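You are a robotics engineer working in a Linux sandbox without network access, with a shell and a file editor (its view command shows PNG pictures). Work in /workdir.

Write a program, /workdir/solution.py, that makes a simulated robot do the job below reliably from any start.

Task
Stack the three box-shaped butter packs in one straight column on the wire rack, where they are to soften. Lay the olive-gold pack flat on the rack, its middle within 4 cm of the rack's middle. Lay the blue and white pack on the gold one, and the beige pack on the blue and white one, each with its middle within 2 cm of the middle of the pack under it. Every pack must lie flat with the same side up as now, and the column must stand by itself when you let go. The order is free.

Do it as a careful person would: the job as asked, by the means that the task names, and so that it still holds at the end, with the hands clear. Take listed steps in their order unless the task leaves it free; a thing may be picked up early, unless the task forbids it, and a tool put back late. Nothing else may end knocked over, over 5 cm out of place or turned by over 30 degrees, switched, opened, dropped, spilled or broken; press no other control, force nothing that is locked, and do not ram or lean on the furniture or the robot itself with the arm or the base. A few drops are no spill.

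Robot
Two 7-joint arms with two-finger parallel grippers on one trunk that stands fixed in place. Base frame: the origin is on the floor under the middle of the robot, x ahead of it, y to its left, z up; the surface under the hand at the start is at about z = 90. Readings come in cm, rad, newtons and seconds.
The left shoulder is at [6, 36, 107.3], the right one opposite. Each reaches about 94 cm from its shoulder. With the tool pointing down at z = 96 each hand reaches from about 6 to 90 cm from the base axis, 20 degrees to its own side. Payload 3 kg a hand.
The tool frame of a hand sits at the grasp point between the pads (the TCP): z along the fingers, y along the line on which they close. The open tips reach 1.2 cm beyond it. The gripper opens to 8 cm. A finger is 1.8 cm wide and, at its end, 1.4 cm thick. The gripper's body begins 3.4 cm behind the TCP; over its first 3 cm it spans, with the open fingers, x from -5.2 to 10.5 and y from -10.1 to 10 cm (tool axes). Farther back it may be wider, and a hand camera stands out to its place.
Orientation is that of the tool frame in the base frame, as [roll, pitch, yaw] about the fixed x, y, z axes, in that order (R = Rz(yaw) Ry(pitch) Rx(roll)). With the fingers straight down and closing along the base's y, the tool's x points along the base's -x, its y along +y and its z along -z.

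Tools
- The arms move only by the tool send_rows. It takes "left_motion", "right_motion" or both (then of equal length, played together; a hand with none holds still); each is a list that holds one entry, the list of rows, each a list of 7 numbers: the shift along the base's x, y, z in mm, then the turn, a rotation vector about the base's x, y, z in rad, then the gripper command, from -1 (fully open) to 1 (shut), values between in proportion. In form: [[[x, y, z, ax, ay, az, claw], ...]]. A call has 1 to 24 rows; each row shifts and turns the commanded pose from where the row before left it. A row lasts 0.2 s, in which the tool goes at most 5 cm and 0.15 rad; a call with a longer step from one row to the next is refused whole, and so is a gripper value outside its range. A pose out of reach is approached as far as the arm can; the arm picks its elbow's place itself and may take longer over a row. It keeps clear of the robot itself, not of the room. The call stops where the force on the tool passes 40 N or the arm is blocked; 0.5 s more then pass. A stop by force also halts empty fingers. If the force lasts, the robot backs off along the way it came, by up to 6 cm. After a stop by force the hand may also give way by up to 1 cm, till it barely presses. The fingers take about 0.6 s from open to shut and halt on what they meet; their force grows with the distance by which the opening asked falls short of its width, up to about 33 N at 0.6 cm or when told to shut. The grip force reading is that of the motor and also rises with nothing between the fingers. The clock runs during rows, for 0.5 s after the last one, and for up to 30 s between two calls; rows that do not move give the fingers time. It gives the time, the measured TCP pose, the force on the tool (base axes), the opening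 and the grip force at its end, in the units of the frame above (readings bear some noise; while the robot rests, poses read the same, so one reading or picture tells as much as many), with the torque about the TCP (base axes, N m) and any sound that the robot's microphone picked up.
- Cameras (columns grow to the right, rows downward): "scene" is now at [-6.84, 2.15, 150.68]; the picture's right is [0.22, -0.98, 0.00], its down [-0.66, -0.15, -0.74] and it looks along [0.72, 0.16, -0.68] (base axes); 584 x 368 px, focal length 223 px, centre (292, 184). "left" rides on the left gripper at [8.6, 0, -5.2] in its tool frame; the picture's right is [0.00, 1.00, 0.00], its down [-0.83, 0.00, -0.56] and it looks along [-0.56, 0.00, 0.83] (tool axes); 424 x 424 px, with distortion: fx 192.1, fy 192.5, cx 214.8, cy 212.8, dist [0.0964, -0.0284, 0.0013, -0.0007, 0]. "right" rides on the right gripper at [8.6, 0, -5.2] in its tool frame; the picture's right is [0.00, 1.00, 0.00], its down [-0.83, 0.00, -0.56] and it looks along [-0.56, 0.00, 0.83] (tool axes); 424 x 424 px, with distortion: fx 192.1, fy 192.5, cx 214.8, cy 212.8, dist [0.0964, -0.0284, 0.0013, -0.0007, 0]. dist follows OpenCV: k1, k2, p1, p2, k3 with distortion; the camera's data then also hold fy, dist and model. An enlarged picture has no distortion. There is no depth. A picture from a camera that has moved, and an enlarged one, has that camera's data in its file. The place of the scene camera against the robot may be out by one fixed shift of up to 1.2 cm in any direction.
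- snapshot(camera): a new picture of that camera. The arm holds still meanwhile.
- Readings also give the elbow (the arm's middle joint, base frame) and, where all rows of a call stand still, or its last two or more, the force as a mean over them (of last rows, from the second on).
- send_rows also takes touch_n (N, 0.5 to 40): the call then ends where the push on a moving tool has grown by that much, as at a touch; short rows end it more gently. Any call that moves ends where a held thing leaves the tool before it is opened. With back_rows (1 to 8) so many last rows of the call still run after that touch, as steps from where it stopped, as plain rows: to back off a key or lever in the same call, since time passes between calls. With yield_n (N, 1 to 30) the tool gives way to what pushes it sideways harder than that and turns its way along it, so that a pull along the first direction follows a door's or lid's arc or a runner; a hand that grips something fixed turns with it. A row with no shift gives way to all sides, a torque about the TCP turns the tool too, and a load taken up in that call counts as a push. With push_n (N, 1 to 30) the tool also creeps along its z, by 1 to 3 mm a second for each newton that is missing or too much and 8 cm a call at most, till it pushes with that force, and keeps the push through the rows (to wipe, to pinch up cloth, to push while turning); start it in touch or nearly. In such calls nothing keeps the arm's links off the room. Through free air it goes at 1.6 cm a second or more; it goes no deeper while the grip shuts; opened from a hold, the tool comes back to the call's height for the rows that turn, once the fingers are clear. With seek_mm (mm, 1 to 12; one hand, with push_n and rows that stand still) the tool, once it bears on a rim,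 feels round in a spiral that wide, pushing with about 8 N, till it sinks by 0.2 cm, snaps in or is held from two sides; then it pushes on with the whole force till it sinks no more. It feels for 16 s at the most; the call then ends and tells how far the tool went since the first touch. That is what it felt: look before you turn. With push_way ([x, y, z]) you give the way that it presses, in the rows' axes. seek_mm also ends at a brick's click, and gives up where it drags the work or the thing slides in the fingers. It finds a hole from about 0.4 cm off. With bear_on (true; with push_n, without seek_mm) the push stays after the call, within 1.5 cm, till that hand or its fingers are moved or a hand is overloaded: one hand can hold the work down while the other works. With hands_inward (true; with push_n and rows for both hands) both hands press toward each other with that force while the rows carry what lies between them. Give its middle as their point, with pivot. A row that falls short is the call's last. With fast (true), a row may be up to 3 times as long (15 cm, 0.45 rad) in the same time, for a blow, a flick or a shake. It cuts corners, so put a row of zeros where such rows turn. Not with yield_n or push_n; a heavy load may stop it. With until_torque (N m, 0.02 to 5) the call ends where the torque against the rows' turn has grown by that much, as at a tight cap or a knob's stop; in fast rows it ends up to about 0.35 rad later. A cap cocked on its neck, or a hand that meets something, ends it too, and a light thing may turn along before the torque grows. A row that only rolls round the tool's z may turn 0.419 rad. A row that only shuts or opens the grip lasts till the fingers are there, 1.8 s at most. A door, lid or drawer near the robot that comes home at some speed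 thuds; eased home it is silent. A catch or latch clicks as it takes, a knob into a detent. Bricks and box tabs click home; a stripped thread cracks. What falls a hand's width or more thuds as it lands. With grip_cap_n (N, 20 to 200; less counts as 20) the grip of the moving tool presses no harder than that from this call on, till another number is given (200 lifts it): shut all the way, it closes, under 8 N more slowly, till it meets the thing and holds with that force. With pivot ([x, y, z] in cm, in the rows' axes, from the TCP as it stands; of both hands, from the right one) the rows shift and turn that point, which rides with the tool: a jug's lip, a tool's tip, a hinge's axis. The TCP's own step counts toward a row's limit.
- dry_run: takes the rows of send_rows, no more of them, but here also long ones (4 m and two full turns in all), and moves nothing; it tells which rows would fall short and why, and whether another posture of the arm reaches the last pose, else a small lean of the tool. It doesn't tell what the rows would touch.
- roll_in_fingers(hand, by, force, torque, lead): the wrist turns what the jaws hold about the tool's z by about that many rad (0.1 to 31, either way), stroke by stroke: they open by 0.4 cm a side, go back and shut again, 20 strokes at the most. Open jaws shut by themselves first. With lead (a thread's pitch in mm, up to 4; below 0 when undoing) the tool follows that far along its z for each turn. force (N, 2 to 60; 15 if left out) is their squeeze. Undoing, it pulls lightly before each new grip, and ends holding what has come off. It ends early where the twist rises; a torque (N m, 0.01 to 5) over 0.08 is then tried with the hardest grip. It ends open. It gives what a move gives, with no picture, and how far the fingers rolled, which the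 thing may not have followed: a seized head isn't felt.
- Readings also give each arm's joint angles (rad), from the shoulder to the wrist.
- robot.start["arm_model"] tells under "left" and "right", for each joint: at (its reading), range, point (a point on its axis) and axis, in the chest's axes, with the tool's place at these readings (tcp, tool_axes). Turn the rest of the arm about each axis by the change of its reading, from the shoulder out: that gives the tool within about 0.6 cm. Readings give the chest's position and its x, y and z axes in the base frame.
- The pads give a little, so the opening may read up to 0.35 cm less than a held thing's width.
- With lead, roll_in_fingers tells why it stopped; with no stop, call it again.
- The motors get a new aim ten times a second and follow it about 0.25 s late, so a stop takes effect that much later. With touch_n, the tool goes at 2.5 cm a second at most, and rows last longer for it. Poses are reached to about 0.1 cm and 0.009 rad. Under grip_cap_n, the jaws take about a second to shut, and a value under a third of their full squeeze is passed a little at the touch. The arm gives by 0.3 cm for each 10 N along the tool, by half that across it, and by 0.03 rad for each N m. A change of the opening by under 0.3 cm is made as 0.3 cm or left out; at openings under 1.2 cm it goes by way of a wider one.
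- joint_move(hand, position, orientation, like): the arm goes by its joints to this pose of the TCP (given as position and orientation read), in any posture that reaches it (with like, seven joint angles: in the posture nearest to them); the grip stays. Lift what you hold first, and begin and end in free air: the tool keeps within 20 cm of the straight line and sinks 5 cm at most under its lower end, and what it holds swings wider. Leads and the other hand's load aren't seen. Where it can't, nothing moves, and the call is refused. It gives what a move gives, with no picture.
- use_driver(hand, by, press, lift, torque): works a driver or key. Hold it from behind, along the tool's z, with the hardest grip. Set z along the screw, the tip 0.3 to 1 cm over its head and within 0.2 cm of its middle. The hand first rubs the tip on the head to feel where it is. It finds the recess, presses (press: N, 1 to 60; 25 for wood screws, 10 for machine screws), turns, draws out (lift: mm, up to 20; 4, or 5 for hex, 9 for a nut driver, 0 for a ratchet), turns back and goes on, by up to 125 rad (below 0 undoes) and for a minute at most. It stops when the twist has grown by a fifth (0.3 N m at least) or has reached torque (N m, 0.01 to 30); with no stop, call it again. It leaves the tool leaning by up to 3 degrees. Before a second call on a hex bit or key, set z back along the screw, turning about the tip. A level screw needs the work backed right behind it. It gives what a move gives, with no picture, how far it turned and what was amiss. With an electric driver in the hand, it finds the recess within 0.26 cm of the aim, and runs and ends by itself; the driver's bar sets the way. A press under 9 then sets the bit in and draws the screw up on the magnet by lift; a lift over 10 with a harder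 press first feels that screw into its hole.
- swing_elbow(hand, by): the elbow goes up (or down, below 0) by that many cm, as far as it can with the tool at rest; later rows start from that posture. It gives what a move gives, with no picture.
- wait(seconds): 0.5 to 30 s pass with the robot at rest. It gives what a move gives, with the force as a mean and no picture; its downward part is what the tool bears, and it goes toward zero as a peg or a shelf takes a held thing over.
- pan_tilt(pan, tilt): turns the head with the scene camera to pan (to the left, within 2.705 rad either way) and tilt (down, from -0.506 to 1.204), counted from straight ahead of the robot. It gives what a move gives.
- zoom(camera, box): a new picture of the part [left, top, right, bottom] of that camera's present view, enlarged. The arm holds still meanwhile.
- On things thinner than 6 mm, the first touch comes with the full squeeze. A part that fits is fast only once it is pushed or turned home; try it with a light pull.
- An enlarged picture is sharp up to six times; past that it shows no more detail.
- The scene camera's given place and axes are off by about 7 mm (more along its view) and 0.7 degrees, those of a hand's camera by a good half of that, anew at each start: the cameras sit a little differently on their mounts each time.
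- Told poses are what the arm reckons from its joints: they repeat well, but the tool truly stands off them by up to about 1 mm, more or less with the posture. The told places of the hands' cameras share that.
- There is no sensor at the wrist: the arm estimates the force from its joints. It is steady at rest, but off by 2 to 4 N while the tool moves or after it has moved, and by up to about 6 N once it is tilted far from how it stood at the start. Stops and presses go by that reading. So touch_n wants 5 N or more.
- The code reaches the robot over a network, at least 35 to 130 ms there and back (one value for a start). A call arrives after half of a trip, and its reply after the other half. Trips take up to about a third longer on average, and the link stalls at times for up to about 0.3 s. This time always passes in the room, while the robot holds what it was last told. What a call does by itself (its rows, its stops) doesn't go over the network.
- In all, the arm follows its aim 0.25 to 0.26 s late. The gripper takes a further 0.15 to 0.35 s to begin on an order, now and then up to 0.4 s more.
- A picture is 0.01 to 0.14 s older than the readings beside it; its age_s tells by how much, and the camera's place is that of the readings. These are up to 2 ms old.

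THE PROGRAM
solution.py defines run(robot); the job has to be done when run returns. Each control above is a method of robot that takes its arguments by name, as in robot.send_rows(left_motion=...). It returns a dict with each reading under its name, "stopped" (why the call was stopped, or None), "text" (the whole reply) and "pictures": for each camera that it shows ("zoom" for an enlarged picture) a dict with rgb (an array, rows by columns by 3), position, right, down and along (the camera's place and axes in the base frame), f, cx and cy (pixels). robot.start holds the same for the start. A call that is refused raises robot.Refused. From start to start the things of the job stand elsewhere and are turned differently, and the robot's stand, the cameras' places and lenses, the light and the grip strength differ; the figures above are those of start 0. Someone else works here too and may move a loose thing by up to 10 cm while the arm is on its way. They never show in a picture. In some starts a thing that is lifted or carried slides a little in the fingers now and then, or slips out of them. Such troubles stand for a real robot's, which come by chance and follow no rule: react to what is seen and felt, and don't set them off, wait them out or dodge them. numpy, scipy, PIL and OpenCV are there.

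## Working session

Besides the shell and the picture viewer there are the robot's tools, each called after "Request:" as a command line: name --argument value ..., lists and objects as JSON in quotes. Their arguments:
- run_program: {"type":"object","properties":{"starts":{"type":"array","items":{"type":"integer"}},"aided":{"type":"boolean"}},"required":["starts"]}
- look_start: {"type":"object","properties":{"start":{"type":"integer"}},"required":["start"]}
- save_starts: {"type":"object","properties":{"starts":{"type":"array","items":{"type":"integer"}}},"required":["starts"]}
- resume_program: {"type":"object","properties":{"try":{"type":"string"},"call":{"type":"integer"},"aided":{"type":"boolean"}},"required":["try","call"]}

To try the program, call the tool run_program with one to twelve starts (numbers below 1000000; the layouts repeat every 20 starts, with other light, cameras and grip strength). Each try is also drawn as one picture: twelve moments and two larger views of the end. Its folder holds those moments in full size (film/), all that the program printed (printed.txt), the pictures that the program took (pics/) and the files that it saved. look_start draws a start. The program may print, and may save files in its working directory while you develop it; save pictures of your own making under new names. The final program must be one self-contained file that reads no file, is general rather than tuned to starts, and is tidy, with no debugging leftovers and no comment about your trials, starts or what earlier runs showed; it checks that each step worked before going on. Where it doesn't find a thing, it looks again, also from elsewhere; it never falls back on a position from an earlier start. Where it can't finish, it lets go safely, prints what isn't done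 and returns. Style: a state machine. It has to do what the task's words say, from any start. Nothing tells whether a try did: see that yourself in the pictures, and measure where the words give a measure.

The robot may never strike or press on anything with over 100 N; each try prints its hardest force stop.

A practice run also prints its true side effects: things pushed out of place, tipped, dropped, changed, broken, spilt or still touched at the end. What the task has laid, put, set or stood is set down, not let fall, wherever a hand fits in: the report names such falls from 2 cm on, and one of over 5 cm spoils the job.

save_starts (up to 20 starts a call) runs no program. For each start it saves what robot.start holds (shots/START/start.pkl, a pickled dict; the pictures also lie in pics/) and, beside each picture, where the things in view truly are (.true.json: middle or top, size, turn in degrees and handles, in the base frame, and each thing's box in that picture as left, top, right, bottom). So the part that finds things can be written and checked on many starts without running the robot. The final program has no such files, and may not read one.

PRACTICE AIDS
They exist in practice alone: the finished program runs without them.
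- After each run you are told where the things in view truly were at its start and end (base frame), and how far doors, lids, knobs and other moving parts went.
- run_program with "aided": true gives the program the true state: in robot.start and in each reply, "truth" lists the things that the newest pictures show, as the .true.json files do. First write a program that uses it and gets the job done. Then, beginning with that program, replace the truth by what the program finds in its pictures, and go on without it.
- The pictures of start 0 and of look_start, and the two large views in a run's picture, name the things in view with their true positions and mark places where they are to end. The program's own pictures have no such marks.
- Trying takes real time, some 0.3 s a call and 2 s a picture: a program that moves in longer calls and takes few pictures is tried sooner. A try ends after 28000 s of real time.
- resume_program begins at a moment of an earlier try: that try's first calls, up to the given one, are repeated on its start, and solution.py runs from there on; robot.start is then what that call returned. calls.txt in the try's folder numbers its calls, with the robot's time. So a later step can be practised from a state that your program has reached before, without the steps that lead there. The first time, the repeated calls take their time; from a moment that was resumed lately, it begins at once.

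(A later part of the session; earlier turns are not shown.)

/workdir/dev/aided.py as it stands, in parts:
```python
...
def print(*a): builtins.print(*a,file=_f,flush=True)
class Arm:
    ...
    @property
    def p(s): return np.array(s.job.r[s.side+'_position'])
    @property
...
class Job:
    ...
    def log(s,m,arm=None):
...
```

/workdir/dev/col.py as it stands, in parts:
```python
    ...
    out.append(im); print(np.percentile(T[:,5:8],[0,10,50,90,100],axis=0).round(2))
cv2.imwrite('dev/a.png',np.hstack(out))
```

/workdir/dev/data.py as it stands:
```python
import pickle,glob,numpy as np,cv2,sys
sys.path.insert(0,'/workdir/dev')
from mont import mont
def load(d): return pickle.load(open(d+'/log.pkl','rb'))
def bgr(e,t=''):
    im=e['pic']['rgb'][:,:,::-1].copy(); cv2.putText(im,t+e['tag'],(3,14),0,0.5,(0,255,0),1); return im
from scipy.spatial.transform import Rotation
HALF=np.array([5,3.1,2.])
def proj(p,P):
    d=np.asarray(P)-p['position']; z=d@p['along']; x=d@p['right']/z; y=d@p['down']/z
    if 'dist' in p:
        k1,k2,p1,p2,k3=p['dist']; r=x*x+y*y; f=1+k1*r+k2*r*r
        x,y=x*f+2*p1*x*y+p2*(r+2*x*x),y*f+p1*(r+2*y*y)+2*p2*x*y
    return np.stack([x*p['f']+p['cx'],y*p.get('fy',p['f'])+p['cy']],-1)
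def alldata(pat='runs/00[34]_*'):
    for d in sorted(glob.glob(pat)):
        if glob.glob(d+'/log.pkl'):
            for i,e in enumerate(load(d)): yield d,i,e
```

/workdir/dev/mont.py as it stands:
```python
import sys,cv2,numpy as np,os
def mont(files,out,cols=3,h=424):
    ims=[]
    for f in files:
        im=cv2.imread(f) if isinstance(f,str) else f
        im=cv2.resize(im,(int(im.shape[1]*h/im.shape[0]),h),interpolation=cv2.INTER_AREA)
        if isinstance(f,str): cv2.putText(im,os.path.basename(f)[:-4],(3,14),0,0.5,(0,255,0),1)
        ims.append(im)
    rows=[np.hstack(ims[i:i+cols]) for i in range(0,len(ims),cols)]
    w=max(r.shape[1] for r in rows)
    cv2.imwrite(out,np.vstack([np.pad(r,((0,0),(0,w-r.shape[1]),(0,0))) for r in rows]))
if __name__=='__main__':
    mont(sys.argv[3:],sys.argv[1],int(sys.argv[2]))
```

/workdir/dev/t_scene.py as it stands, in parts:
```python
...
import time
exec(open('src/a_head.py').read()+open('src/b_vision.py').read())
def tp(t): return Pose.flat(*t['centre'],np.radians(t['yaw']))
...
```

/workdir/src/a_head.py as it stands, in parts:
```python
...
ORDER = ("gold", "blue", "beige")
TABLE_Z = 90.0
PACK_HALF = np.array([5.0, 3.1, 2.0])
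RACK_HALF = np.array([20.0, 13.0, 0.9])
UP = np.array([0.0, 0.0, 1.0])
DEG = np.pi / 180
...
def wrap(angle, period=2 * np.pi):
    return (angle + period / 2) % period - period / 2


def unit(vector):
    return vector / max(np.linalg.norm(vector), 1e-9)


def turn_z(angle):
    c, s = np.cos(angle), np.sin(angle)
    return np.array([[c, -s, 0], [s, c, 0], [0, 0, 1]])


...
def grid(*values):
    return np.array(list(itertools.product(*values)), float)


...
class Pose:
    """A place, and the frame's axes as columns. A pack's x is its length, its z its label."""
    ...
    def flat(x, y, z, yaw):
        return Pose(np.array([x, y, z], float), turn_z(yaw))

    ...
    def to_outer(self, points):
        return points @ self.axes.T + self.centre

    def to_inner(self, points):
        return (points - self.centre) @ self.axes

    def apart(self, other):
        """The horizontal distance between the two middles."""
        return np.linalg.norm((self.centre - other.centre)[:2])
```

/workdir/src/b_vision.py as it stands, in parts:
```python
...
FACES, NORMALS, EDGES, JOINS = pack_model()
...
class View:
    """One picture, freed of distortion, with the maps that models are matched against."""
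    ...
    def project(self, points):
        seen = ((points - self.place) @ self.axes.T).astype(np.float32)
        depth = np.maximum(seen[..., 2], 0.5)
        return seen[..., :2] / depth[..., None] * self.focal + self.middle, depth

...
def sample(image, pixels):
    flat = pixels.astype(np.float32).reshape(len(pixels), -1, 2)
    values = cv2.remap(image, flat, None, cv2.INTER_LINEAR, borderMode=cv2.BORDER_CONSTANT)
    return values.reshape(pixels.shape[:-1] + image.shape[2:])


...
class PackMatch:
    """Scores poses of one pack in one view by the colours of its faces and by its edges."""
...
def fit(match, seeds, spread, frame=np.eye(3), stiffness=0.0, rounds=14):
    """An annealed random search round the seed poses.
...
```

Request:
run_program --starts '[10,11,12,13,14,15,16,17,18,19,20,27]' --aided true

```text
start 10: the program ran to its end; ended at 80 s after 66 calls; force stops 0; side effects: none; picture: runs/006_start10/film.png
truly, at the start (base frame, cm): butter pack middle [51.0, -10.0, 92.0], turned -90.0 degrees; cooling rack top [67.5, 13.6, 91.8], turned 169.0 degrees; butter pack middle [64.0, -10.0, 92.0], turned -90.0 degrees; butter pack middle [77.0, -10.0, 92.0], turned -90.0 degrees; cooling rack middle [67.5, 13.6, 90.9], turned 169.0 degrees; clear cake box middle [55.2, 41.2, 91.8], turned -60.0 degrees; cake box lid middle [69.1, 49.2, 94.3], turned to 162.0 degrees (shut 0.0, open 162.0); pumpkin cake middle [82.3, 45.3, 92.5]
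truly, at the end (base frame, cm): butter pack middle [67.5, 13.6, 93.8], turned -120.0 degrees; butter pack middle [67.6, 13.5, 97.8], turned -120.0 degrees; butter pack middle [67.5, 13.5, 101.8], turned -120.0 degrees; clear cake box middle [55.2, 41.2, 91.8], turned -60.0 degrees; cake box lid middle [69.1, 49.2, 94.3], turned to 162.0 degrees (shut 0.0, open 162.0); cooling rack middle [67.5, 13.6, 90.9], turned 169.0 degrees; pumpkin cake middle [82.3, 45.3, 92.5]; paper square middle [83.3, 47.0, 90.1], its own corners [[78.4, 55.8, 90.0], [74.0, 43.9, 90.0], [88.7, 37.8, 90.0], [89.0, 51.7, 90.5]], 100% lying open
truly, parts that move: cake box lid turns from 0 (shut) to 162 (open) degrees: 162 at the start, 162 to 162 on the way, 162 at the end

start 11: the program ran to its end; ended at 90 s after 73 calls; force stops 0; side effects: none; picture: runs/006_start11/film.png
truly, at the start (base frame, cm): butter pack middle [51.0, -5.0, 92.0], turned -90.0 degrees; cooling rack top [62.6, 17.9, 91.8], turned 5.0 degrees; butter pack middle [64.0, -5.0, 92.0], turned -90.0 degrees; butter pack middle [77.0, -5.0, 92.0], turned -90.0 degrees; cooling rack middle [62.6, 17.9, 90.9], turned 5.0 degrees; clear cake box middle [55.2, 46.2, 91.8], turned -60.0 degrees
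truly, at the end (base frame, cm): butter pack middle [62.6, 17.9, 93.8], turned -100.0 degrees; cooling rack top [62.6, 17.9, 91.8], turned 5.0 degrees; butter pack middle [62.5, 17.9, 97.8], turned -100.0 degrees; butter pack middle [62.5, 18.0, 101.8], turned -100.0 degrees; clear cake box middle [55.2, 46.2, 91.8], turned -60.0 degrees; cake box lid middle [69.0, 54.2, 94.3], turned to 162.0 degrees (shut 0.0, open 162.0); cooling rack middle [62.6, 17.9, 90.9], turned 5.0 degrees; pumpkin cake middle [82.3, 50.3, 92.5]
truly, parts that move: cake box lid turns from 0 (shut) to 162 (open) degrees: 162 at the start, 162 to 162 on the way, 162 at the end

start 12: the program ran to its end; ended at 84 s after 66 calls; force stops 0; side effects: none; picture: runs/006_start12/film.png
truly, at the start (base frame, cm): butter pack middle [51.0, -10.0, 92.0], turned -90.0 degrees; cooling rack top [70.9, 15.5, 91.8], turned -6.0 degrees; butter pack middle [64.0, -10.0, 92.0], turned -90.0 degrees; butter pack middle [77.0, -10.0, 92.0], turned -90.0 degrees; cooling rack middle [70.9, 15.5, 90.9], turned -6.0 degrees; clear cake box middle [55.2, 41.2, 91.8], turned -60.0 degrees; cake box lid middle [69.0, 49.2, 94.3], turned to 162.0 degrees (shut 0.0, open 162.0); pumpkin cake middle [82.3, 45.3, 92.5]; paper square middle [83.2, 47.1, 90.1], its own corners [[78.4, 55.8, 90.0], [74.0, 43.9, 90.0], [88.7, 37.8, 90.0], [89.0, 51.8, 90.5]], 100% lying open
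truly, at the end (base frame, cm): butter pack middle [71.0, 15.5, 93.8], turned -110.0 degrees; cooling rack top [70.9, 15.5, 91.8], turned -7.0 degrees; butter pack middle [71.0, 15.5, 97.8], turned -110.0 degrees; butter pack middle [70.8, 15.6, 101.8], turned -110.0 degrees; clear cake box middle [55.2, 41.2, 91.8], turned -60.0 degrees; cake box lid middle [69.0, 49.2, 94.3], turned to 162.0 degrees (shut 0.0, open 162.0); cooling rack middle [70.9, 15.5, 90.9], turned -7.0 degrees; pumpkin cake middle [82.3, 45.3, 92.5]; paper square middle [83.2, 47.1, 90.1], its own corners [[78.4, 55.8, 90.0], [74.0, 43.9, 90.0], [88.7, 37.8, 90.0], [89.0, 51.8, 90.5]], 100% lying open
truly, parts that move: cake box lid turns from 0 (shut) to 162 (open) degrees: 162 at the start, 162 to 162 on the way, 162 at the end

start 13: the program ran to its end; ended at 118 s after 96 calls; force stops 0; side effects: none; picture: runs/006_start13/film.png
truly, at the start (base frame, cm): butter pack middle [51.0, -15.0, 92.0], turned -90.0 degrees; cooling rack top [62.6, 8.0, 91.8], turned 2.0 degrees; butter pack middle [64.0, -15.0, 92.0], turned -90.0 degrees; butter pack middle [77.0, -15.0, 92.0], turned -90.0 degrees; cooling rack middle [62.6, 8.0, 90.9], turned 2.0 degrees; clear cake box middle [55.2, 36.2, 91.8], turned -60.0 degrees; cake box lid middle [69.1, 44.2, 94.3], turned to 162.0 degrees (shut 0.0, open 162.0); pumpkin cake middle [82.3, 40.3, 92.5]
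truly, at the end (base frame, cm): butter pack middle [62.7, 8.0, 93.8], turned -120.0 degrees; cooling rack top [62.6, 8.0, 91.8], turned 2.0 degrees; butter pack middle [62.6, 8.0, 97.8], turned -120.0 degrees; butter pack middle [62.6, 8.0, 101.8], turned -120.0 degrees; clear cake box middle [55.2, 36.2, 91.8], turned -60.0 degrees; cake box lid middle [69.1, 44.2, 94.3], turned to 162.0 degrees (shut 0.0, open 162.0); cooling rack middle [62.6, 8.0, 90.9], turned 2.0 degrees; pumpkin cake middle [82.3, 40.3, 92.5]; paper square middle [83.3, 42.0, 90.1], its own corners [[78.4, 50.8, 90.0], [74.0, 38.9, 90.0], [88.7, 32.8, 90.0], [89.0, 46.7, 90.5]], 100% lying open
truly, parts that move: cake box lid turns from 0 (shut) to 162 (open) degrees: 162 at the start, 162 to 162 on the way, 162 at the end

start 14: the program ran to its end; ended at 83 s after 66 calls; force stops 0; side effects: none; picture: runs/006_start14/film.png
truly, at the start (base frame, cm): butter pack middle [51.0, -5.0, 92.0], turned -90.0 degrees; cooling rack top [63.0, 17.6, 91.8], turned 6.0 degrees; butter pack middle [64.0, -5.0, 92.0], turned -90.0 degrees; butter pack middle [77.0, -5.0, 92.0], turned -90.0 degrees; cooling rack middle [63.0, 17.6, 90.9], turned 6.0 degrees; clear cake box middle [55.2, 46.2, 91.8], turned -60.0 degrees; cake box lid middle [69.1, 54.2, 94.3], turned to 162.0 degrees (shut 0.0, open 162.0); pumpkin cake middle [82.3, 50.3, 92.5]
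truly, at the end (base frame, cm): butter pack middle [63.1, 17.6, 93.8], turned -90.0 degrees; cooling rack top [63.0, 17.6, 91.8], turned 6.0 degrees; butter pack middle [63.1, 17.7, 97.8], turned -90.0 degrees; butter pack middle [63.1, 17.8, 101.8], turned -89.0 degrees; clear cake box middle [55.2, 46.2, 91.8], turned -60.0 degrees; cake box lid middle [69.1, 54.2, 94.3], turned to 162.0 degrees (shut 0.0, open 162.0); cooling rack middle [63.0, 17.6, 90.9], turned 6.0 degrees; pumpkin cake middle [82.3, 50.3, 92.5]
truly, parts that move: cake box lid turns from 0 (shut) to 162 (open) degrees: 162 at the start, 162 to 162 on the way, 162 at the end

start 15: the program ran to its end; ended at 90 s after 73 calls; force stops 0; side effects: none; picture: runs/006_start15/film.png
truly, at the start (base frame, cm): butter pack middle [51.0, -10.0, 92.0], turned -90.0 degrees; cooling rack top [71.4, 11.1, 91.8], turned 2.0 degrees; butter pack middle [64.0, -10.0, 92.0], turned -90.0 degrees; butter pack middle [77.0, -10.0, 92.0], turned -90.0 degrees; cooling rack middle [71.4, 11.1, 90.9], turned 2.0 degrees; clear cake box middle [55.2, 41.2, 91.8], turned -60.0 degrees
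truly, at the end (base frame, cm): butter pack middle [71.6, 11.1, 93.8], turned -111.0 degrees; cooling rack top [71.4, 11.1, 91.8], turned 2.0 degrees; butter pack middle [71.6, 11.1, 97.8], turned -111.0 degrees; butter pack middle [71.6, 11.3, 101.8], turned -111.0 degrees; clear cake box middle [55.2, 41.2, 91.8], turned -60.0 degrees; cake box lid middle [69.0, 49.2, 94.3], turned to 162.0 degrees (shut 0.0, open 162.0); pumpkin cake middle [82.3, 45.3, 92.5]; cooling rack middle [71.4, 11.1, 90.9], turned 2.0 degrees; paper square middle [83.2, 47.1, 90.1], its own corners [[78.4, 55.8, 90.0], [74.0, 43.9, 90.0], [88.7, 37.8, 90.0], [89.0, 51.8, 90.5]], 100% lying open
truly, parts that move: cake box lid turns from 0 (shut) to 162 (open) degrees: 162 at the start, 162 to 162 on the way, 162 at the end

start 16: the program ran to its end; ended at 122 s after 94 calls; force stops 0; side effects: none; picture: runs/006_start16/film.png
truly, at the start (base frame, cm): butter pack middle [56.0, -10.0, 92.0], turned -90.0 degrees; cooling rack top [73.6, 12.7, 91.8], turned -176.0 degrees; butter pack middle [69.0, -10.0, 92.0], turned -90.0 degrees; butter pack middle [82.0, -10.0, 92.0], turned -90.0 degrees; clear cake box middle [60.2, 41.2, 91.8], turned -60.0 degrees; cooling rack middle [73.6, 12.7, 90.9], turned -176.0 degrees; cake box lid middle [74.0, 49.2, 94.3], turned to 162.0 degrees (shut 0.0, open 162.0); pumpkin cake middle [87.3, 45.3, 92.5]
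truly, at the end (base frame, cm): butter pack middle [73.7, 12.8, 93.8], turned -100.0 degrees; cooling rack top [73.6, 12.7, 91.8], turned -176.0 degrees; butter pack middle [73.9, 13.0, 97.8], turned -100.0 degrees; butter pack middle [74.0, 13.0, 101.8], turned -100.0 degrees; clear cake box middle [60.2, 41.2, 91.8], turned -60.0 degrees; cake box lid middle [74.0, 49.2, 94.3], turned to 162.0 degrees (shut 0.0, open 162.0); cooling rack middle [73.6, 12.7, 90.9], turned -176.0 degrees
truly, parts that move: cake box lid turns from 0 (shut) to 162 (open) degrees: 162 at the start, 162 to 162 on the way, 162 at the end

start 17: the program ran to its end; ended at 106 s after 80 calls; force stops 0; side effects: none; picture: runs/006_start17/film.png
truly, at the start (base frame, cm): butter pack middle [56.0, -10.0, 92.0], turned -90.0 degrees; cooling rack top [74.0, 13.5, 91.8], turned 7.0 degrees; butter pack middle [69.0, -10.0, 92.0], turned -90.0 degrees; butter pack middle [82.0, -10.0, 92.0], turned -90.0 degrees; cooling rack middle [74.0, 13.5, 90.9], turned 7.0 degrees; clear cake box middle [60.2, 41.2, 91.8], turned -60.0 degrees
truly, at the end (base frame, cm): butter pack middle [74.0, 13.6, 93.8], turned -120.0 degrees; butter pack middle [74.0, 13.6, 97.8], turned -120.0 degrees; butter pack middle [74.0, 13.7, 101.8], turned -120.0 degrees; clear cake box middle [60.2, 41.2, 91.8], turned -60.0 degrees; cake box lid middle [74.1, 49.2, 94.3], turned to 162.0 degrees (shut 0.0, open 162.0); cooling rack middle [74.0, 13.5, 90.9], turned 7.0 degrees
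truly, parts that move: cake box lid turns from 0 (shut) to 162 (open) degrees: 162 at the start, 162 to 162 on the way, 162 at the end

start 18: the program ran to its end; ended at 122 s after 97 calls; force stops 0; side effects: none; picture: runs/006_start18/film.png
truly, at the start (base frame, cm): butter pack middle [56.0, -5.0, 92.0], turned -90.0 degrees; cooling rack top [62.2, 21.5, 91.8], turned 178.0 degrees; butter pack middle [69.0, -5.0, 92.0], turned -90.0 degrees; butter pack middle [82.0, -5.0, 92.0], turned -90.0 degrees; cooling rack middle [62.2, 21.5, 90.9], turned 178.0 degrees; clear cake box middle [60.2, 46.2, 91.8], turned -60.0 degrees
truly, at the end (base frame, cm): butter pack middle [62.2, 21.3, 93.8], turned -100.0 degrees; cooling rack top [62.2, 21.5, 91.8], turned 178.0 degrees; butter pack middle [62.2, 21.2, 97.8], turned -100.0 degrees; butter pack middle [62.2, 21.1, 101.8], turned -100.0 degrees; clear cake box middle [60.2, 46.2, 91.8], turned -60.0 degrees; cooling rack middle [62.2, 21.5, 90.9], turned 178.0 degrees; cake box lid middle [74.0, 54.2, 94.3], turned to 162.0 degrees (shut 0.0, open 162.0)
truly, parts that move: cake box lid turns from 0 (shut) to 162 (open) degrees: 162 at the start, 162 to 162 on the way, 162 at the end

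start 19: the program ran to its end; ended at 113 s after 87 calls; force stops 0; side effects: none; picture: runs/006_start19/film.png
truly, at the start (base frame, cm): butter pack middle [51.0, -10.0, 92.0], turned -90.0 degrees; cooling rack top [66.4, 14.7, 91.8], turned 0.0 degrees; butter pack middle [64.0, -10.0, 92.0], turned -90.0 degrees; butter pack middle [77.0, -10.0, 92.0], turned -90.0 degrees; cooling rack middle [66.4, 14.7, 90.9], turned 0.0 degrees; clear cake box middle [55.2, 41.2, 91.8], turned -60.0 degrees; cake box lid middle [69.1, 49.2, 94.3], turned to 162.0 degrees (shut 0.0, open 162.0); pumpkin cake middle [82.3, 45.3, 92.5]; paper square middle [83.3, 47.0, 90.1], its own corners [[78.4, 55.8, 90.0], [74.0, 43.9, 90.0], [88.7, 37.8, 90.0], [89.0, 51.7, 90.5]], 100% lying open
truly, at the end (base frame, cm): butter pack middle [66.4, 14.7, 93.8], turned -100.0 degrees; cooling rack top [66.4, 14.7, 91.8], turned 0.0 degrees; butter pack middle [66.5, 14.7, 97.8], turned -100.0 degrees; butter pack middle [66.4, 14.7, 101.8], turned -100.0 degrees; clear cake box middle [55.2, 41.2, 91.8], turned -60.0 degrees; cake box lid middle [69.1, 49.2, 94.3], turned to 162.0 degrees (shut 0.0, open 162.0); cooling rack middle [66.4, 14.7, 90.9], turned 0.0 degrees; pumpkin cake middle [82.3, 45.3, 92.5]; paper square middle [83.3, 47.0, 90.1], its own corners [[78.4, 55.8, 90.0], [74.0, 43.9, 90.0], [88.7, 37.8, 90.0], [89.0, 51.7, 90.5]], 100% lying open
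truly, parts that move: cake box lid turns from 0 (shut) to 162 (open) degrees: 162 at the start, 162 to 162 on the way, 162 at the end

start 20: the program ran to its end; ended at 107 s after 87 calls; force stops 0; side effects: none; picture: runs/006_start20/film.png
truly, at the start (base frame, cm): butter pack middle [56.0, -10.0, 92.0], turned -90.0 degrees; cooling rack top [75.4, 14.4, 91.8], turned 7.0 degrees; butter pack middle [69.0, -10.0, 92.0], turned -90.0 degrees; butter pack middle [82.0, -10.0, 92.0], turned -90.0 degrees; clear cake box middle [60.2, 41.2, 91.8], turned -60.0 degrees; cooling rack middle [75.4, 14.4, 90.9], turned 7.0 degrees
truly, at the end (base frame, cm): butter pack middle [75.4, 14.3, 93.8], turned -110.0 degrees; cooling rack top [75.4, 14.4, 91.8], turned 7.0 degrees; butter pack middle [75.5, 14.2, 97.8], turned -110.0 degrees; butter pack middle [75.4, 14.1, 101.8], turned -110.0 degrees; clear cake box middle [60.2, 41.2, 91.8], turned -60.0 degrees; cake box lid middle [74.0, 49.2, 94.3], turned to 162.0 degrees (shut 0.0, open 162.0); cooling rack middle [75.4, 14.4, 90.9], turned 7.0 degrees
truly, parts that move: cake box lid turns from 0 (shut) to 162 (open) degrees: 162 at the start, 162 to 162 on the way, 162 at the end

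start 27: the program ran to its end; ended at 115 s after 87 calls; force stops 0; side effects: none; picture: runs/006_start27/film.png
truly, at the start (base frame, cm): butter pack middle [56.0, -5.0, 92.0], turned -90.0 degrees; cooling rack top [69.6, 15.6, 91.8], turned 176.0 degrees; butter pack middle [69.0, -5.0, 92.0], turned -90.0 degrees; butter pack middle [82.0, -5.0, 92.0], turned -90.0 degrees; cooling rack middle [69.6, 15.6, 90.9], turned 176.0 degrees; clear cake box middle [60.2, 46.2, 91.8], turned -60.0 degrees; cake box lid middle [74.1, 54.2, 94.3], turned to 162.0 degrees (shut 0.0, open 162.0)
truly, at the end (base frame, cm): butter pack middle [69.5, 15.6, 93.8], turned -130.0 degrees; butter pack middle [69.5, 15.6, 97.8], turned 50.0 degrees; butter pack middle [69.5, 15.6, 101.8], turned 50.0 degrees; clear cake box middle [60.2, 46.2, 91.8], turned -60.0 degrees; cake box lid middle [74.1, 54.2, 94.3], turned to 162.0 degrees (shut 0.0, open 162.0); cooling rack middle [69.6, 15.6, 90.9], turned 176.0 degrees
truly, parts that move: cake box lid turns from 0 (shut) to 162 (open) degrees: 162 at the start, 162 to 162 on the way, 162 at the end
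```

```bash
cd /workdir; python3 dev/events.py runs/006_* | cut -c1-175 | grep -v -E "DONE|LOST|PLAN"
```

```text
## runs/006_start10
## runs/006_start11
   moved blue [ 64.  -5.  92. -90.   0.] [ 62.1  -4.8  92.  -92.    0. ] |   34.4 move left [ 64.   -5.  100.3] h-90 l0 err 0.06  op 7.98
   moved blue [ 62.1  -4.8  92.  -92.    0. ] [ 59.5  -4.5  92.  -94.    0. ] |   34.4 shot left hover blue 
   MOVED
   moved blue [ 59.5  -4.5  92.  -94.    0. ] [ 56.4  -4.2  92.  -95.    0. ] |   35.7 move left [ 64.   -5.  108.3] h-90 l0 err 0.09  op 7.98
## runs/006_start12
## runs/006_start13
   !   16.9 move left [57.2 -2.7 97.9] h-120 l0 err 13.23 stop stopped in row 1 (left hand): the held thing left the tool; the commanded pose is now the  n3 el [22.2, 21.1, 13
   !   88.2 move right [ 69.   -2.2 105.4] h60 l0 err 9.39 stop stopped in row 4 (right hand): the held thing left the tool; the commanded pose is now the n3 el [29.7, -28.2, 
   slide beige [-0.  -0.   0.3] [ 2.6 -2.7  9.3] [ 75.5 -12.5  92.  -96.    0. ] |   88.2 move right [ 69.   -2.2 105.4] h60 l0 err 9.39 stop  row 4 (right hand): the held thi
## runs/006_start14
## runs/006_start15
   moved gold [ 51. -10.  92. -90.   0.] [ 48.  -15.5  92.  -89.    0. ] |   11.0 move left [ 51.  -10.  100.3] h-90 l0 err 0.07  op 8.02
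   MOVED
## runs/006_start16
   moved gold [ 56. -10.  92. -90.   0.] [ 56.1 -11.9  92.  -89.    0. ] |    9.2 move left [ 56.  -10.  100.3] h-90 l0 err 0.01  op 8.0
   moved gold [ 56.1 -11.9  92.  -89.    0. ] [ 56.4 -15.2  92.  -89.    0. ] |    9.2 shot left hover gold 
   MOVED
   moved gold [ 56.4 -15.2  92.  -89.    0. ] [ 56.5 -18.   92.  -89.    0. ] |   10.6 move left [ 56.  -10.  108.3] h-90 l0 err 0.03  op 8.0
## runs/006_start17
   moved gold [ 56. -10.  92. -90.   0.] [ 54.6 -19.7  92.  -89.    0. ] |   15.4 move left [ 56.  -10.   92.3] h-90 l0 err 0.07  op 8.0
## runs/006_start18
   moved gold [ 56.  -5.  92. -90.   0.] [ 53.  -10.8  92.  -87.    0. ] |   14.0 move left [56.  -5.  92.3] h-90 l0 err 2.93 stop  row 3 (left hand):  changed by as much as w
## runs/006_start19
   moved gold [ 51. -10.  92. -90.   0.] [ 50.  -11.3  92.  -91.    0. ] |   10.5 move left [ 51.  -10.  100.3] h-90 l0 err 0.11  op 7.99
   moved gold [ 50.  -11.3  92.  -91.    0. ] [ 49.  -12.5  92.  -93.    0. ] |   10.5 shot left hover gold 
   MOVED
   moved gold [ 49.  -12.5  92.  -93.    0. ] [ 46.4 -15.5  92.  -98.    0. ] |   12.6 move left [ 51.  -10.  108.3] h-90 l0 err 0.10  op 7.99
   !   81.0 move right [ 77.  -11.9  98.2] h90 l20 err 0.06 stop stopped in row 3 (right hand): the held thing left the tool; the commanded pose is now the n3 el [31.79, -30.8
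## runs/006_start20
## runs/006_start27
```

```bash
cd /workdir; cat > dev/col2.py <<'E'
from data import *
exec(open('src/a_head.py').read()+open('src/b_vision.py').read())
def tp(t): return Pose.flat(*t['centre'],np.radians(t['yaw']))
S=[]
for d,i,e in alldata('runs/00[346]_*'):
    tag=e['tag'].split()
    if tag[0] not in('survey','hover','placed','gripped') or (e['cam']=='scene' and tag[0]!='survey'): continue
    v=View(e['pic']); blocks=[]
    for j,k in list(enumerate(ORDER))[::-1]:
        if e['cam']!='scene' and k!=tag[1]: continue
        T=tp(e['packs'][k])
        if e['cam']!='scene' and np.linalg.norm(T.centre[:2]-e['r'][e['cam']+'_position'][:2])>3.5: continue
        m=PackMatch(v,k,blocks); f=fit(m,[T],[2,1.5,0,0,0,.03] if e['cam']=='scene' else [.4,.4,.4,0,0,.02],rounds=8); blocks.append((f.pose,PACK_HALF))
        for n in range(6):
            w=v.place-f.pose.to_outer(NORMALS[n]*PACK_HALF)
            if unit(w)@f.pose.axes@NORMALS[n]<.15: continue
            px,dp=v.project(f.pose.to_outer(FACES[n])[None]); ok=sample(m.depth,px)>dp
            for a,b in zip(sample(v.hue,px)[ok],sample(v.pale,px)[ok]): S.append((e['cam']=='scene',2*j+(n!=5),a,b))
    r=np.random.default_rng(i); px=r.uniform([0,0],[v.hue.shape[1],v.hue.shape[0]*.7],(1,12,2))
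    for a,b in zip(sample(v.hue,px)[0],sample(v.pale,px)[0]): S.append((e['cam']=='scene',6,a,b))
S=np.array(S,float)
cols=[(0,200,200),(0,90,90),(255,0,0),(255,0,255),(0,200,0),(0,0,255),(128,128,128)]
out=[]
for sc in(1,0):
    im=np.full((640,800,3),255,np.uint8); T=S[S[:,0]==sc]; T=T[np.random.permutation(len(T))]
    X=lambda x:int(x*800+170); Y=lambda y:int(620-y*450)
    for x in np.arange(-.2,.8,.1): cv2.line(im,(X(x),0),(X(x),700),(220,220,220)); cv2.putText(im,f'{x:.1f}',(X(x),635),0,.4,(0,0,0))
    for y in np.arange(0,1.4,.1): cv2.line(im,(0,Y(y)),(800,Y(y)),(220,220,220)); cv2.putText(im,f'{y:.1f}',(0,Y(y)),0,.4,(0,0,0))
    for _,l,x,y in T: im[np.clip(Y(y),0,639),np.clip(X(x),0,798):np.clip(X(x),0,798)+2]=cols[int(l)]
    out.append(im)
cv2.imwrite('dev/a.png',np.hstack(out))
E
time python3 dev/col2.py
```

```text
real	1m41.694s
user	1m35.097s
sys	0m3.451s
```

View /workdir/dev/a.png

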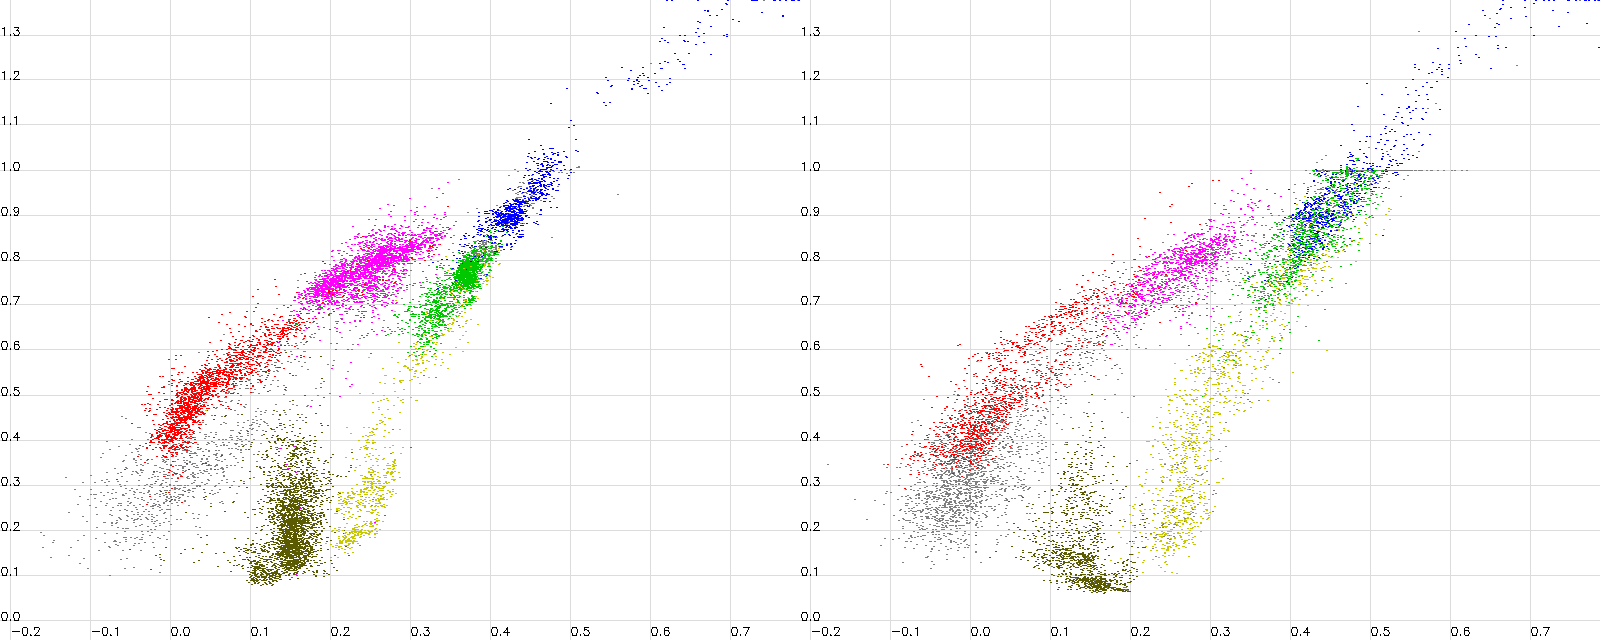

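```bash
cd /workdir; cat > src/b_vision.py <<'E'


# -------------------------------------------------------------------------------- vision

# A colour is (log of green over red, counted from the table's wood; blue over green).
# For each pack: the stretch of colours that its label takes, and that of its plain faces.
COLOURS = {
    "gold": (((0.25, 0.15), (0.32, 0.60)), ((0.14, 0.05), (0.15, 0.36))),
    "blue": (((0.43, 0.89), (0.75, 1.35)), ((0.20, 0.72), (0.32, 0.84))),
    "beige": (((0.33, 0.66), (0.46, 0.90)), ((0.00, 0.45), (0.13, 0.65))),
}
COLOUR_SPREAD = np.array([0.05, 0.08])
UNSEEN = 0.45  # what a hidden part of a model scores: less than a match, more than a miss


def pack_model():
    """Sample points on a pack: per face, and per half edge with the two faces it joins."""
    faces, normals, edges, joins = [], [], [], []
    for axis, sign in itertools.product(range(3), (-1, 1)):
        spots = grid([-0.8, -0.3, 0.3, 0.8], [-0.8, -0.3, 0.3, 0.8])
        faces.append(np.insert(spots, axis, sign, axis=1) * PACK_HALF)
        normals.append(sign * np.eye(3)[axis])
    for a, b in itertools.combinations(range(6), 2):
        way = np.cross(normals[a], normals[b])
        for half in (-1, 1) if way.any() else ():
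            along = half * np.linspace(0.08, 0.88, 5)[:, None]
            edges.append((normals[a] + normals[b] + along * way) * PACK_HALF)
            joins.append((a, b))
    return np.array(faces), np.array(normals), np.array(edges), np.array(joins)


FACES, NORMALS, EDGES, JOINS = pack_model()
LABEL_FACE = 5
FACE_AREAS = PACK_HALF.prod() / (np.abs(NORMALS) @ PACK_HALF)


def ramp(values, low, high):
    return np.clip((values - low) / (high - low), 0, 1)


def disc(size):
    return cv2.getStructuringElement(cv2.MORPH_ELLIPSE, (size, size))


def sample(image, pixels):
    flat = pixels.astype(np.float32).reshape(len(pixels), -1, 2)
    values = cv2.remap(image, flat, None, cv2.INTER_LINEAR, borderMode=cv2.BORDER_CONSTANT)
    return values.reshape(pixels.shape[:-1] + image.shape[2:])


class View:
    """One picture, freed of distortion, with the maps that models are matched against."""

    def __init__(self, picture, shift=0.0):
        self.place = np.array(picture["position"]) + shift
        self.axes = np.array([picture["right"], picture["down"], picture["along"]])
        self.focal = np.array([picture["f"], picture.get("fy", picture["f"])])
        self.middle = np.array([picture["cx"], picture["cy"]])
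        rgb = np.ascontiguousarray(picture["rgb"])
        self.depth = np.full(rgb.shape[:2], 1e3, np.float32)
        if "dist" in picture:
            matrix = np.vstack([np.c_[np.diag(self.focal), self.middle], UP])
            lens = np.array(picture["dist"], float)
            rgb = cv2.undistort(rgb, matrix, lens)
            self.depth[cv2.undistort(np.full_like(rgb[..., 0], 255), matrix, lens) < 255] = 0
        rows, columns = np.indices(rgb.shape[:2])
        self.rays = np.dstack([(np.dstack([columns, rows]) - self.middle) / self.focal,
                               np.ones(rgb.shape[:2])]) @ self.axes
        pixels_per_cm = self.focal[0] * max(-self.axes[2, 2], 0.6) / (self.place[2] - TABLE_Z)
        self._make_maps(rgb.astype(np.float32), disc(2 * int(np.clip(0.28 * pixels_per_cm + 0.5, 2, 5)) + 1))

    def _make_maps(self, rgb, wire):
        red, green, blue = cv2.split(cv2.GaussianBlur(rgb, (0, 0), 0.8) + 8)
        hue = np.log(green / red)
        wood = (red > 50) & (red < 250) & (blue < 0.33 * red) & (hue < -0.33)
        hue -= np.clip(np.median(hue[wood]), -0.65, -0.42) if wood.sum() > 500 else -0.5
        self.wires = cv2.morphologyEx(blue / red, cv2.MORPH_TOPHAT, wire)
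        hue, pale, light = (cv2.morphologyEx(layer, cv2.MORPH_OPEN, wire)
                            for layer in (hue, blue / green, np.log(red + green)))
        self.colour = np.dstack([np.minimum(hue, 0.75), np.minimum(pale, 1.35)])
        self.glare = ramp(light, np.log(380), np.log(460)) * ramp(hue, 0.25, 0.33)
        self.contrast = np.dstack([4 * np.minimum(hue, 0.6), 2 * np.minimum(pale, 1.1), light])

    def likeness(self, stretch):
        """How near each pixel's colour is to a stretch of colours, from 0 to 1."""
        start, end = np.array(stretch) / COLOUR_SPREAD
        off, way = self.colour / COLOUR_SPREAD - start, end - start
        off -= np.clip(off @ way / (way @ way), 0, 1)[..., None] * way
        return ramp(np.linalg.norm(off, axis=-1), 2.0, 0.9).astype(np.float32)

    def project(self, points):
        seen = ((points - self.place) @ self.axes.T).astype(np.float32)
        depth = np.maximum(seen[..., 2], 0.5)
        return seen[..., :2] / depth[..., None] * self.focal + self.middle, depth

    def on_level(self, rays, z):
        return self.place + rays * ((z - self.place[2]) / np.minimum(rays[..., 2], -1e-3))[..., None]

    def depth_behind(self, blocks):
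        """The depth from which on each pixel is hidden by one of the (pose, half size) blocks."""
        depth = self.depth
        for pose, half in blocks:
            start, ways = pose.to_inner(self.place), self.rays @ pose.axes + 1e-9
            a, b = (-half - start) / ways, (half - start) / ways
            enter, leave = np.minimum(a, b).max(-1), np.maximum(a, b).min(-1)
            depth = np.where((enter < leave) & (enter > 0), np.minimum(depth, enter), depth)
        return cv2.erode(depth.astype(np.float32), disc(5))


def placed(points, centres, axes):
    """The points of a model under each of many poses."""
    moved = points.reshape(-1, 3) @ axes.transpose(0, 2, 1) + centres[:, None]
    return moved.reshape((len(centres),) + points.shape)


def agreement(values, weights, shown, unseen):
    """A weighted geometric mean over a model's parts, so that one bad part tells.

    Hidden parts count with the value `unseen`, or not at all if that is None.
    """
    seen = (weights * shown).sum(1) + 1e-6
    logs = (weights * shown * np.log(0.12 + 0.88 * values)).sum(1) + 1e-6 * np.log(0.12)
    if unseen is None:
        return np.exp(logs / seen)
    total = weights.sum(1) + 1e-6
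    return np.exp((logs + (total - seen) * np.log(unseen)) / total)


def mean_where(values, free):
    return (values * free).sum(2) / np.maximum(free.sum(2), 1)


class PackMatch:
    """Scores poses of one pack in one view by the colours of its faces and by its edges."""

    def __init__(self, view, name, blocks=()):
        self.view, self.depth = view, view.depth_behind(blocks)
        self.label, self.plain = (view.likeness(stretch) for stretch in COLOURS[name])
        self.label = np.maximum(self.label, 0.8 * view.glare).astype(np.float32)

    def likelihood(self):
        return cv2.blur(np.maximum(self.label, self.plain), (13, 13)) ** 4

    def __call__(self, centres, axes, width, unseen=UNSEEN):
        """Gives each pose's score, from 0 to 1, and the share of its edges that shows."""
        view = self.view
        to_eye = np.einsum("ni,nij->nj", view.place - centres, axes)[:, None] - NORMALS * PACK_HALF
        facing = (to_eye * NORMALS).sum(-1) / np.linalg.norm(to_eye, axis=-1)

        pixels, depth = view.project(placed(FACES, centres, axes))
        suits = sample(self.plain, pixels)
        suits[:, LABEL_FACE] = sample(self.label, pixels[:, LABEL_FACE])
        free = sample(self.depth, pixels) > depth
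        colour = agreement(mean_where(suits, free), np.maximum(facing, 0) * FACE_AREAS, free.mean(2), unseen)

        pixels, depth = view.project(placed(EDGES, centres, axes))
        way = pixels[:, :, -1:] - pixels[:, :, :1]
        length = np.linalg.norm(way, axis=-1, keepdims=True) + 1e-3
        across = width * way[..., ::-1] * (1, -1) / length
        sides = pixels + across, pixels - across
        free = np.minimum(*(sample(self.depth, side) for side in sides)) > depth
        step = mean_where(np.subtract(*(sample(view.contrast, side) for side in sides)), free[..., None])
        strength = np.linalg.norm(step, axis=-1)
        weights = np.sqrt(length[:, :, 0, 0]) * (facing[:, JOINS].max(-1) > 0.03)
        edges = agreement(strength / (strength + 0.25), weights, free.mean(2), unseen)
        return colour ** 0.4 * edges ** 0.6, (weights * free.mean(2)).sum(1) / (weights.sum(1) + 1e-6)


class RackMatch:
    """Scores poses of the rack: wire along its rim and inside it, none around it."""

    def __init__(self, view, blocks=()):
        self.view, self.depth = view, view.depth_behind(blocks)
        self.wire = ramp(view.wires, 0.03, 0.15)
        self.mesh = cv2.morphologyEx(self.wire, cv2.MORPH_CLOSE, disc(9))
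        steps = np.linspace(-0.92, 0.92, 20)
        sides = np.array([side for sign in (-1, 1) for side in (grid(steps, [sign], [1]), grid([sign], steps, [1]))])
        outward = np.where(np.abs(sides) == 1, sides, 0) * (1, 1, 0)
        self.rim, self.inside, self.outside = (sides * RACK_HALF + by * outward for by in (-0.2, -2.0, 1.8))

    def likelihood(self):
        return cv2.blur(self.mesh, (61, 61)) ** 4

    def __call__(self, centres, axes, width, unseen=UNSEEN):
        points = placed(np.array([self.rim, self.inside, self.outside]), centres, axes)
        pixels, depth = self.view.project(points)
        wire = np.minimum(1.3 * cv2.GaussianBlur(self.wire, (0, 0), width / 2), 1)
        suits = np.concatenate([sample(wire, pixels[:, 0]), sample(self.mesh, pixels[:, 1]),
                                1 - sample(self.mesh, pixels[:, 2])], axis=1)
        free = (sample(self.depth, pixels) > depth).reshape(suits.shape)
        shown = free.mean(2)
        return agreement(mean_where(suits, free), np.ones_like(shown), shown, unseen), shown.mean(1)


@dataclass
class Fit:
    pose: Pose
    score: float  # of the whole model, to compare fits by
    quality: float  # of the part that shows
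    shown: float


def as_arrays(poses):
    return np.array([pose.centre for pose in poses]), np.array([pose.axes for pose in poses])


def fit(match, seeds, spread, frame=np.eye(3), stiffness=0.0):
    """An annealed random search round the seed poses.

    `spread` is how far it looks along and about the axes of `frame`; `stiffness` is what
    the square of each of these six steps costs.
    """
    rng = np.random.default_rng(0)
    spread = np.array(spread, float)
    centres, axes = as_arrays(seeds)

    def poses(seed, steps):
        turns = Rotation.from_rotvec(steps[:, 3:] @ frame.T).as_matrix()
        return centres[seed] + steps[:, :3] @ frame.T, turns @ axes[seed]

    seed = np.arange(900) % len(seeds)
    steps = rng.normal(size=(len(seed), 6)) * spread * 0.6
    steps[:len(seeds)] = 0
    pixels_per_cm = match.view.focal[0] / np.linalg.norm(centres[0] - match.view.place)
    coarse = np.clip(0.3 * pixels_per_cm * spread[:3].max(), 3, 8)
    for progress in np.linspace(0, 1, 8 + 2 * np.count_nonzero(spread)):
        scores = match(*poses(seed, steps), coarse * (1.8 / coarse) ** progress)[0]
        scores -= (stiffness * steps ** 2).sum(1)
        best = np.argsort(-scores)[:round(30 - 24 * progress)]
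        parents = np.resize(best, 240)
        noise = rng.normal(size=(240, 6)) * spread * 0.5 * 0.08 ** progress * rng.random((240, 1))
        noise[:len(best)] = 0
        seed, steps = seed[parents], steps[parents] + noise
    centre, turn = poses(seed[:1], steps[:1])
    quality, shown = match(centre, turn, 2.5, None)
    return Fit(Pose(centre[0], turn[0]), scores[best[0]], quality[0], shown[0])


def search(match, z, rests=(np.eye(3),), spread=(1.5, 1.5, 0, 0, 0, 0.3), places=4):
    """Fits the model, its middle at the height z, at the likeliest places of the whole view."""
    rng = np.random.default_rng(0)
    view = match.view
    spots = view.on_level(view.rays, z)
    near = (np.linalg.norm(spots[..., :2], axis=-1) < 110) & (view.rays[..., 2] < 0)
    odds = (match.likelihood() * near).ravel().astype(float) + 1e-9
    spots = spots.reshape(-1, 3)[rng.choice(odds.size, 3000, p=odds / odds.sum())]
    seeds = [Pose(spot, turn_z(rng.uniform(0, 2 * np.pi)) @ rests[i % len(rests)]) for i, spot in enumerate(spots)]
    left, fits = np.argsort(-match(*as_arrays(seeds), 4.0)[0]), []
    while len(left) and len(fits) < places:
        close = np.linalg.norm(spots[left] - spots[left[0]], axis=1) < 5
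        fits.append(fit(match, [seeds[i] for i in left[close][:20]], spread))
        left = left[~close]
    return sorted(fits, key=lambda found: -found.score)
E
cat > dev/t_scene.py <<'E'
from data import *
import time,multiprocessing as mp
cv2.setNumThreads(1)
exec(open('src/a_head.py').read()+open('src/b_vision.py').read())
def tp(t): return Pose.flat(*t['centre'],np.radians(t['yaw']))
def one(d):
  R=[]
  for i,e in enumerate(load(d)):
    if e['tag']!='survey': continue
    v=View(e['pic']); blocks=[]
    T=tp(e['rack']); 
    for k in ORDER[::-1]+('rack',):
        T=tp(e['packs'][k] if k!='rack' else e['rack'])
        F=search(PackMatch(v,k,blocks),T.centre[2]) if k!='rack' else search(RackMatch(v,blocks),90.9,spread=(3,3,0,0,0,.3),places=2)
        f=F[0]; blocks.append((f.pose,PACK_HALF)); dd=f.pose.centre-T.centre
        other=[g for g in F if g.pose.apart(T)>6]
        R.append((d[5:],i,k,*dd[:2],wrap(f.pose.yaw-T.yaw,np.pi)/DEG,f.score,f.quality,f.shown,max([g.score for g in other]+[0]),max([g.quality for g in other]+[0])))
  return R
if __name__=='__main__':
    R=sum(mp.Pool(2).map(one,sorted(glob.glob('runs/00[346]_*'))),[]); pickle.dump(R,open('dev/R.pkl','wb'))
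    for k in ORDER+('rack',):
        A=np.array([r[3:] for r in R if r[2]==k])
        for cov in(0,1):
            B=A[(A[:,5]<.8)==cov]
            if len(B): print(k,'covered' if cov else 'open',len(B),'score',np.percentile(B[:,3],[0,5,50]).round(2),'qual',np.percentile(B[:,4],[0,5,50]).round(2),'false score',np.percentile(B[:,6],[50,95,100]).round(2),'false q',np.percentile(B[:,7],[50,95,100]).round(2))
    for r in R:
        med=np.median([q[3:5] for q in R if q[0]==r[0]],0)
        if np.hypot(*(r[3:5]-med))>1.1 or abs(r[5])>4: print(*r[:3],(r[3:5]-med).round(1),np.round(r[5:],2))
E
export OMP_NUM_THREADS=1 OPENBLAS_NUM_THREADS=1; time python3 dev/t_scene.py
```

```text
gold open 76 score [0.51 0.52 0.79] qual [0.54 0.57 0.81] false score [0.5  0.55 0.63] false q [0.52 0.61 0.67]
gold covered 40 score [0.51 0.55 0.59] qual [0.64 0.77 0.8 ] false score [0.5  0.54 0.55] false q [0.52 0.75 0.77]
blue open 106 score [0.57 0.61 0.89] qual [0.59 0.64 0.9 ] false score [0.59 0.64 0.66] false q [0.63 0.78 0.8 ]
blue covered 10 score [0.6 0.6 0.6] qual [0.68 0.69 0.7 ] false score [0.6  0.61 0.61] false q [0.72 0.77 0.77]
beige open 115 score [0.66 0.78 0.83] qual [0.69 0.81 0.85] false score [0.68 0.71 0.79] false q [0.71 0.74 0.81]
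beige covered 1 score [0.64 0.64 0.64] qual [0.66 0.66 0.66] false score [0.64 0.64 0.64] false q [0.66 0.66 0.66]
rack open 112 score [0.58 0.62 0.85] qual [0.58 0.63 0.85] false score [0.61 0.65 0.68] false q [0.63 0.72 0.78]
rack covered 4 score [0.61 0.61 0.63] qual [0.66 0.66 0.68] false score [0.63 0.64 0.64] false q [0.68 0.71 0.71]
003_start7 56 blue [-1.1 31.9] [-34.57   0.58   0.64   0.86   0.58   0.64]
004_start1 65 blue [43.1  6.3] [51.58  0.6   0.69  0.74  0.6   0.69]
004_start1 65 rack [-5.7  6.7] [-89.7    0.61   0.62   0.93   0.61   0.66]
004_start2 23 gold [-0.2 -0. ] [-4.26  0.74  0.77  1.    0.41  0.43]
004_start2 23 rack [-6.4 -8.2] [-89.14   0.61   0.66   0.78   0.61   0.66]
004_start2 30 rack [-5.3 -8.1] [-89.33   0.62   0.67   0.77   0.62   0.67]
004_start2 44 rack [-7.2  7.6] [89.16  0.61  0.62  0.91  0.61  0.62]
004_start2 61 rack [-7.2  7.6] [89.19  0.61  0.62  0.91  0.61  0.62]
004_start2 75 blue [ 3.4 26. ] [-31.85   0.62   0.64   1.     0.62   0.79]
004_start3 51 blue [35.5  4.6] [51.95  0.61  0.64  0.97  0.61  0.72]
004_start3 51 gold [-0.5  0.4] [-5.97  0.53  0.58  0.84  0.51  0.51]
004_start4 42 rack [-7.6  6.4] [89.96  0.6   0.61  0.91  0.6   0.61]
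004_start4 56 blue [31.3  0.8] [48.96  0.61  0.72  0.67  0.61  0.74]
004_start5 14 rack [ 5.3 -8.9] [-88.36   0.63   0.67   0.83   0.63   0.67]
004_start5 45 blue [12.9 40.7] [-17.96   0.57   0.59   0.91   0.57   0.66]
004_start6 63 blue [-5.8 28.3] [-26.04   0.64   0.66   0.91   0.64   0.78]
004_start6 63 gold [ 5.3 34.6] [-18.64   0.51   0.64   0.39   0.51   0.74]
004_start8 49 blue [43.2  2.2] [39.3   0.6   0.7   0.48  0.6   0.7 ]
004_start9 42 blue [42.9  0.1] [40.26  0.6   0.68  0.47  0.6   0.68]
006_start10 8 rack [ 4.7 -8.6] [-83.64   0.63   0.67   0.83   0.63   0.67]
006_start10 22 blue [37.4  2.5] [43.68  0.61  0.73  0.67  0.61  0.77]
006_start10 22 gold [-0.1 -0. ] [-8.04  0.51  0.55  0.85  0.49  0.51]
006_start11 0 gold [-1.2 -0.2] [-0.95  0.82  0.84  1.    0.58  0.59]
006_start11 25 beige [-8.7 24. ] [-52.     0.66   0.69   0.88   0.66   0.69]
006_start11 25 blue [5.9 2.1] [2.83 0.62 0.66 1.   0.62 0.66]
006_start11 25 gold [ 9.3 34.6] [-53.87   0.55   0.77   0.3    0.55   0.77]
006_start12 22 blue [35.2 -0.2] [25.21  0.61  0.7   0.49  0.61  0.76]
006_start14 22 beige [-9.3 26.1] [-62.36   0.64   0.66   0.8    0.64   0.66]
006_start14 22 blue [6.3 1.8] [3.2  0.65 0.7  1.   0.65 0.7 ]
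006_start14 22 gold [ 7.7 35.5] [-58.54   0.55   0.77   0.48   0.55   0.77]
006_start15 25 blue [32.8  4.4] [36.93  0.6   0.7   0.67  0.6   0.76]
006_start15 25 gold [-0.5 -0.1] [-4.59  0.54  0.58  0.85  0.5   0.53]
006_start16 11 rack [ 5.7 -7.2] [-89.69   0.63   0.66   0.83   0.63   0.66]
006_start16 25 rack [-7.5  8. ] [-89.9    0.58   0.58   0.92   0.58   0.59]
006_start16 32 blue [32.8  6.3] [12.08  0.6   0.7   0.52  0.6   0.7 ]
006_start17 28 blue [10.2 34.7] [-37.57   0.58   0.61   1.     0.58   0.61]
006_start18 0 beige [-1.3  0. ] [-0.76  0.81  0.84  1.    0.72  0.7 ]
006_start18 0 rack [-0.2 -1.1] [-5.42  0.66  0.66  1.    0.63  0.64]
006_start18 3 beige [-1.3  0. ] [-0.56  0.81  0.85  1.    0.73  0.71]
006_start18 11 beige [-1.3  0. ] [-0.92  0.81  0.84  1.    0.73  0.71]
006_start18 11 rack [-5.2  7. ] [89.83  0.63  0.69  0.78  0.63  0.69]
006_start18 18 rack [-4.9  7. ] [88.62  0.64  0.71  0.75  0.64  0.71]
006_start18 32 beige [-3.9 20.5] [-52.26   0.67   0.71   0.86   0.67   0.71]
006_start18 32 blue [5.1 1. ] [-0.78  0.72  0.74  1.    0.6   0.68]
006_start19 11 rack [-6.9  7. ] [89.36  0.62  0.63  0.92  0.62  0.63]
006_start19 24 rack [-7.  7.] [89.39  0.62  0.63  0.92  0.62  0.65]
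006_start20 29 blue [ 2.3 26.8] [-56.14   0.58   0.6    1.     0.58   0.6 ]
006_start27 29 blue [13.4 37. ] [32.78  0.58  0.59  0.92  0.58  0.59]
real	2m56.306s
user	5m8.766s
sys	0m3.703s
```

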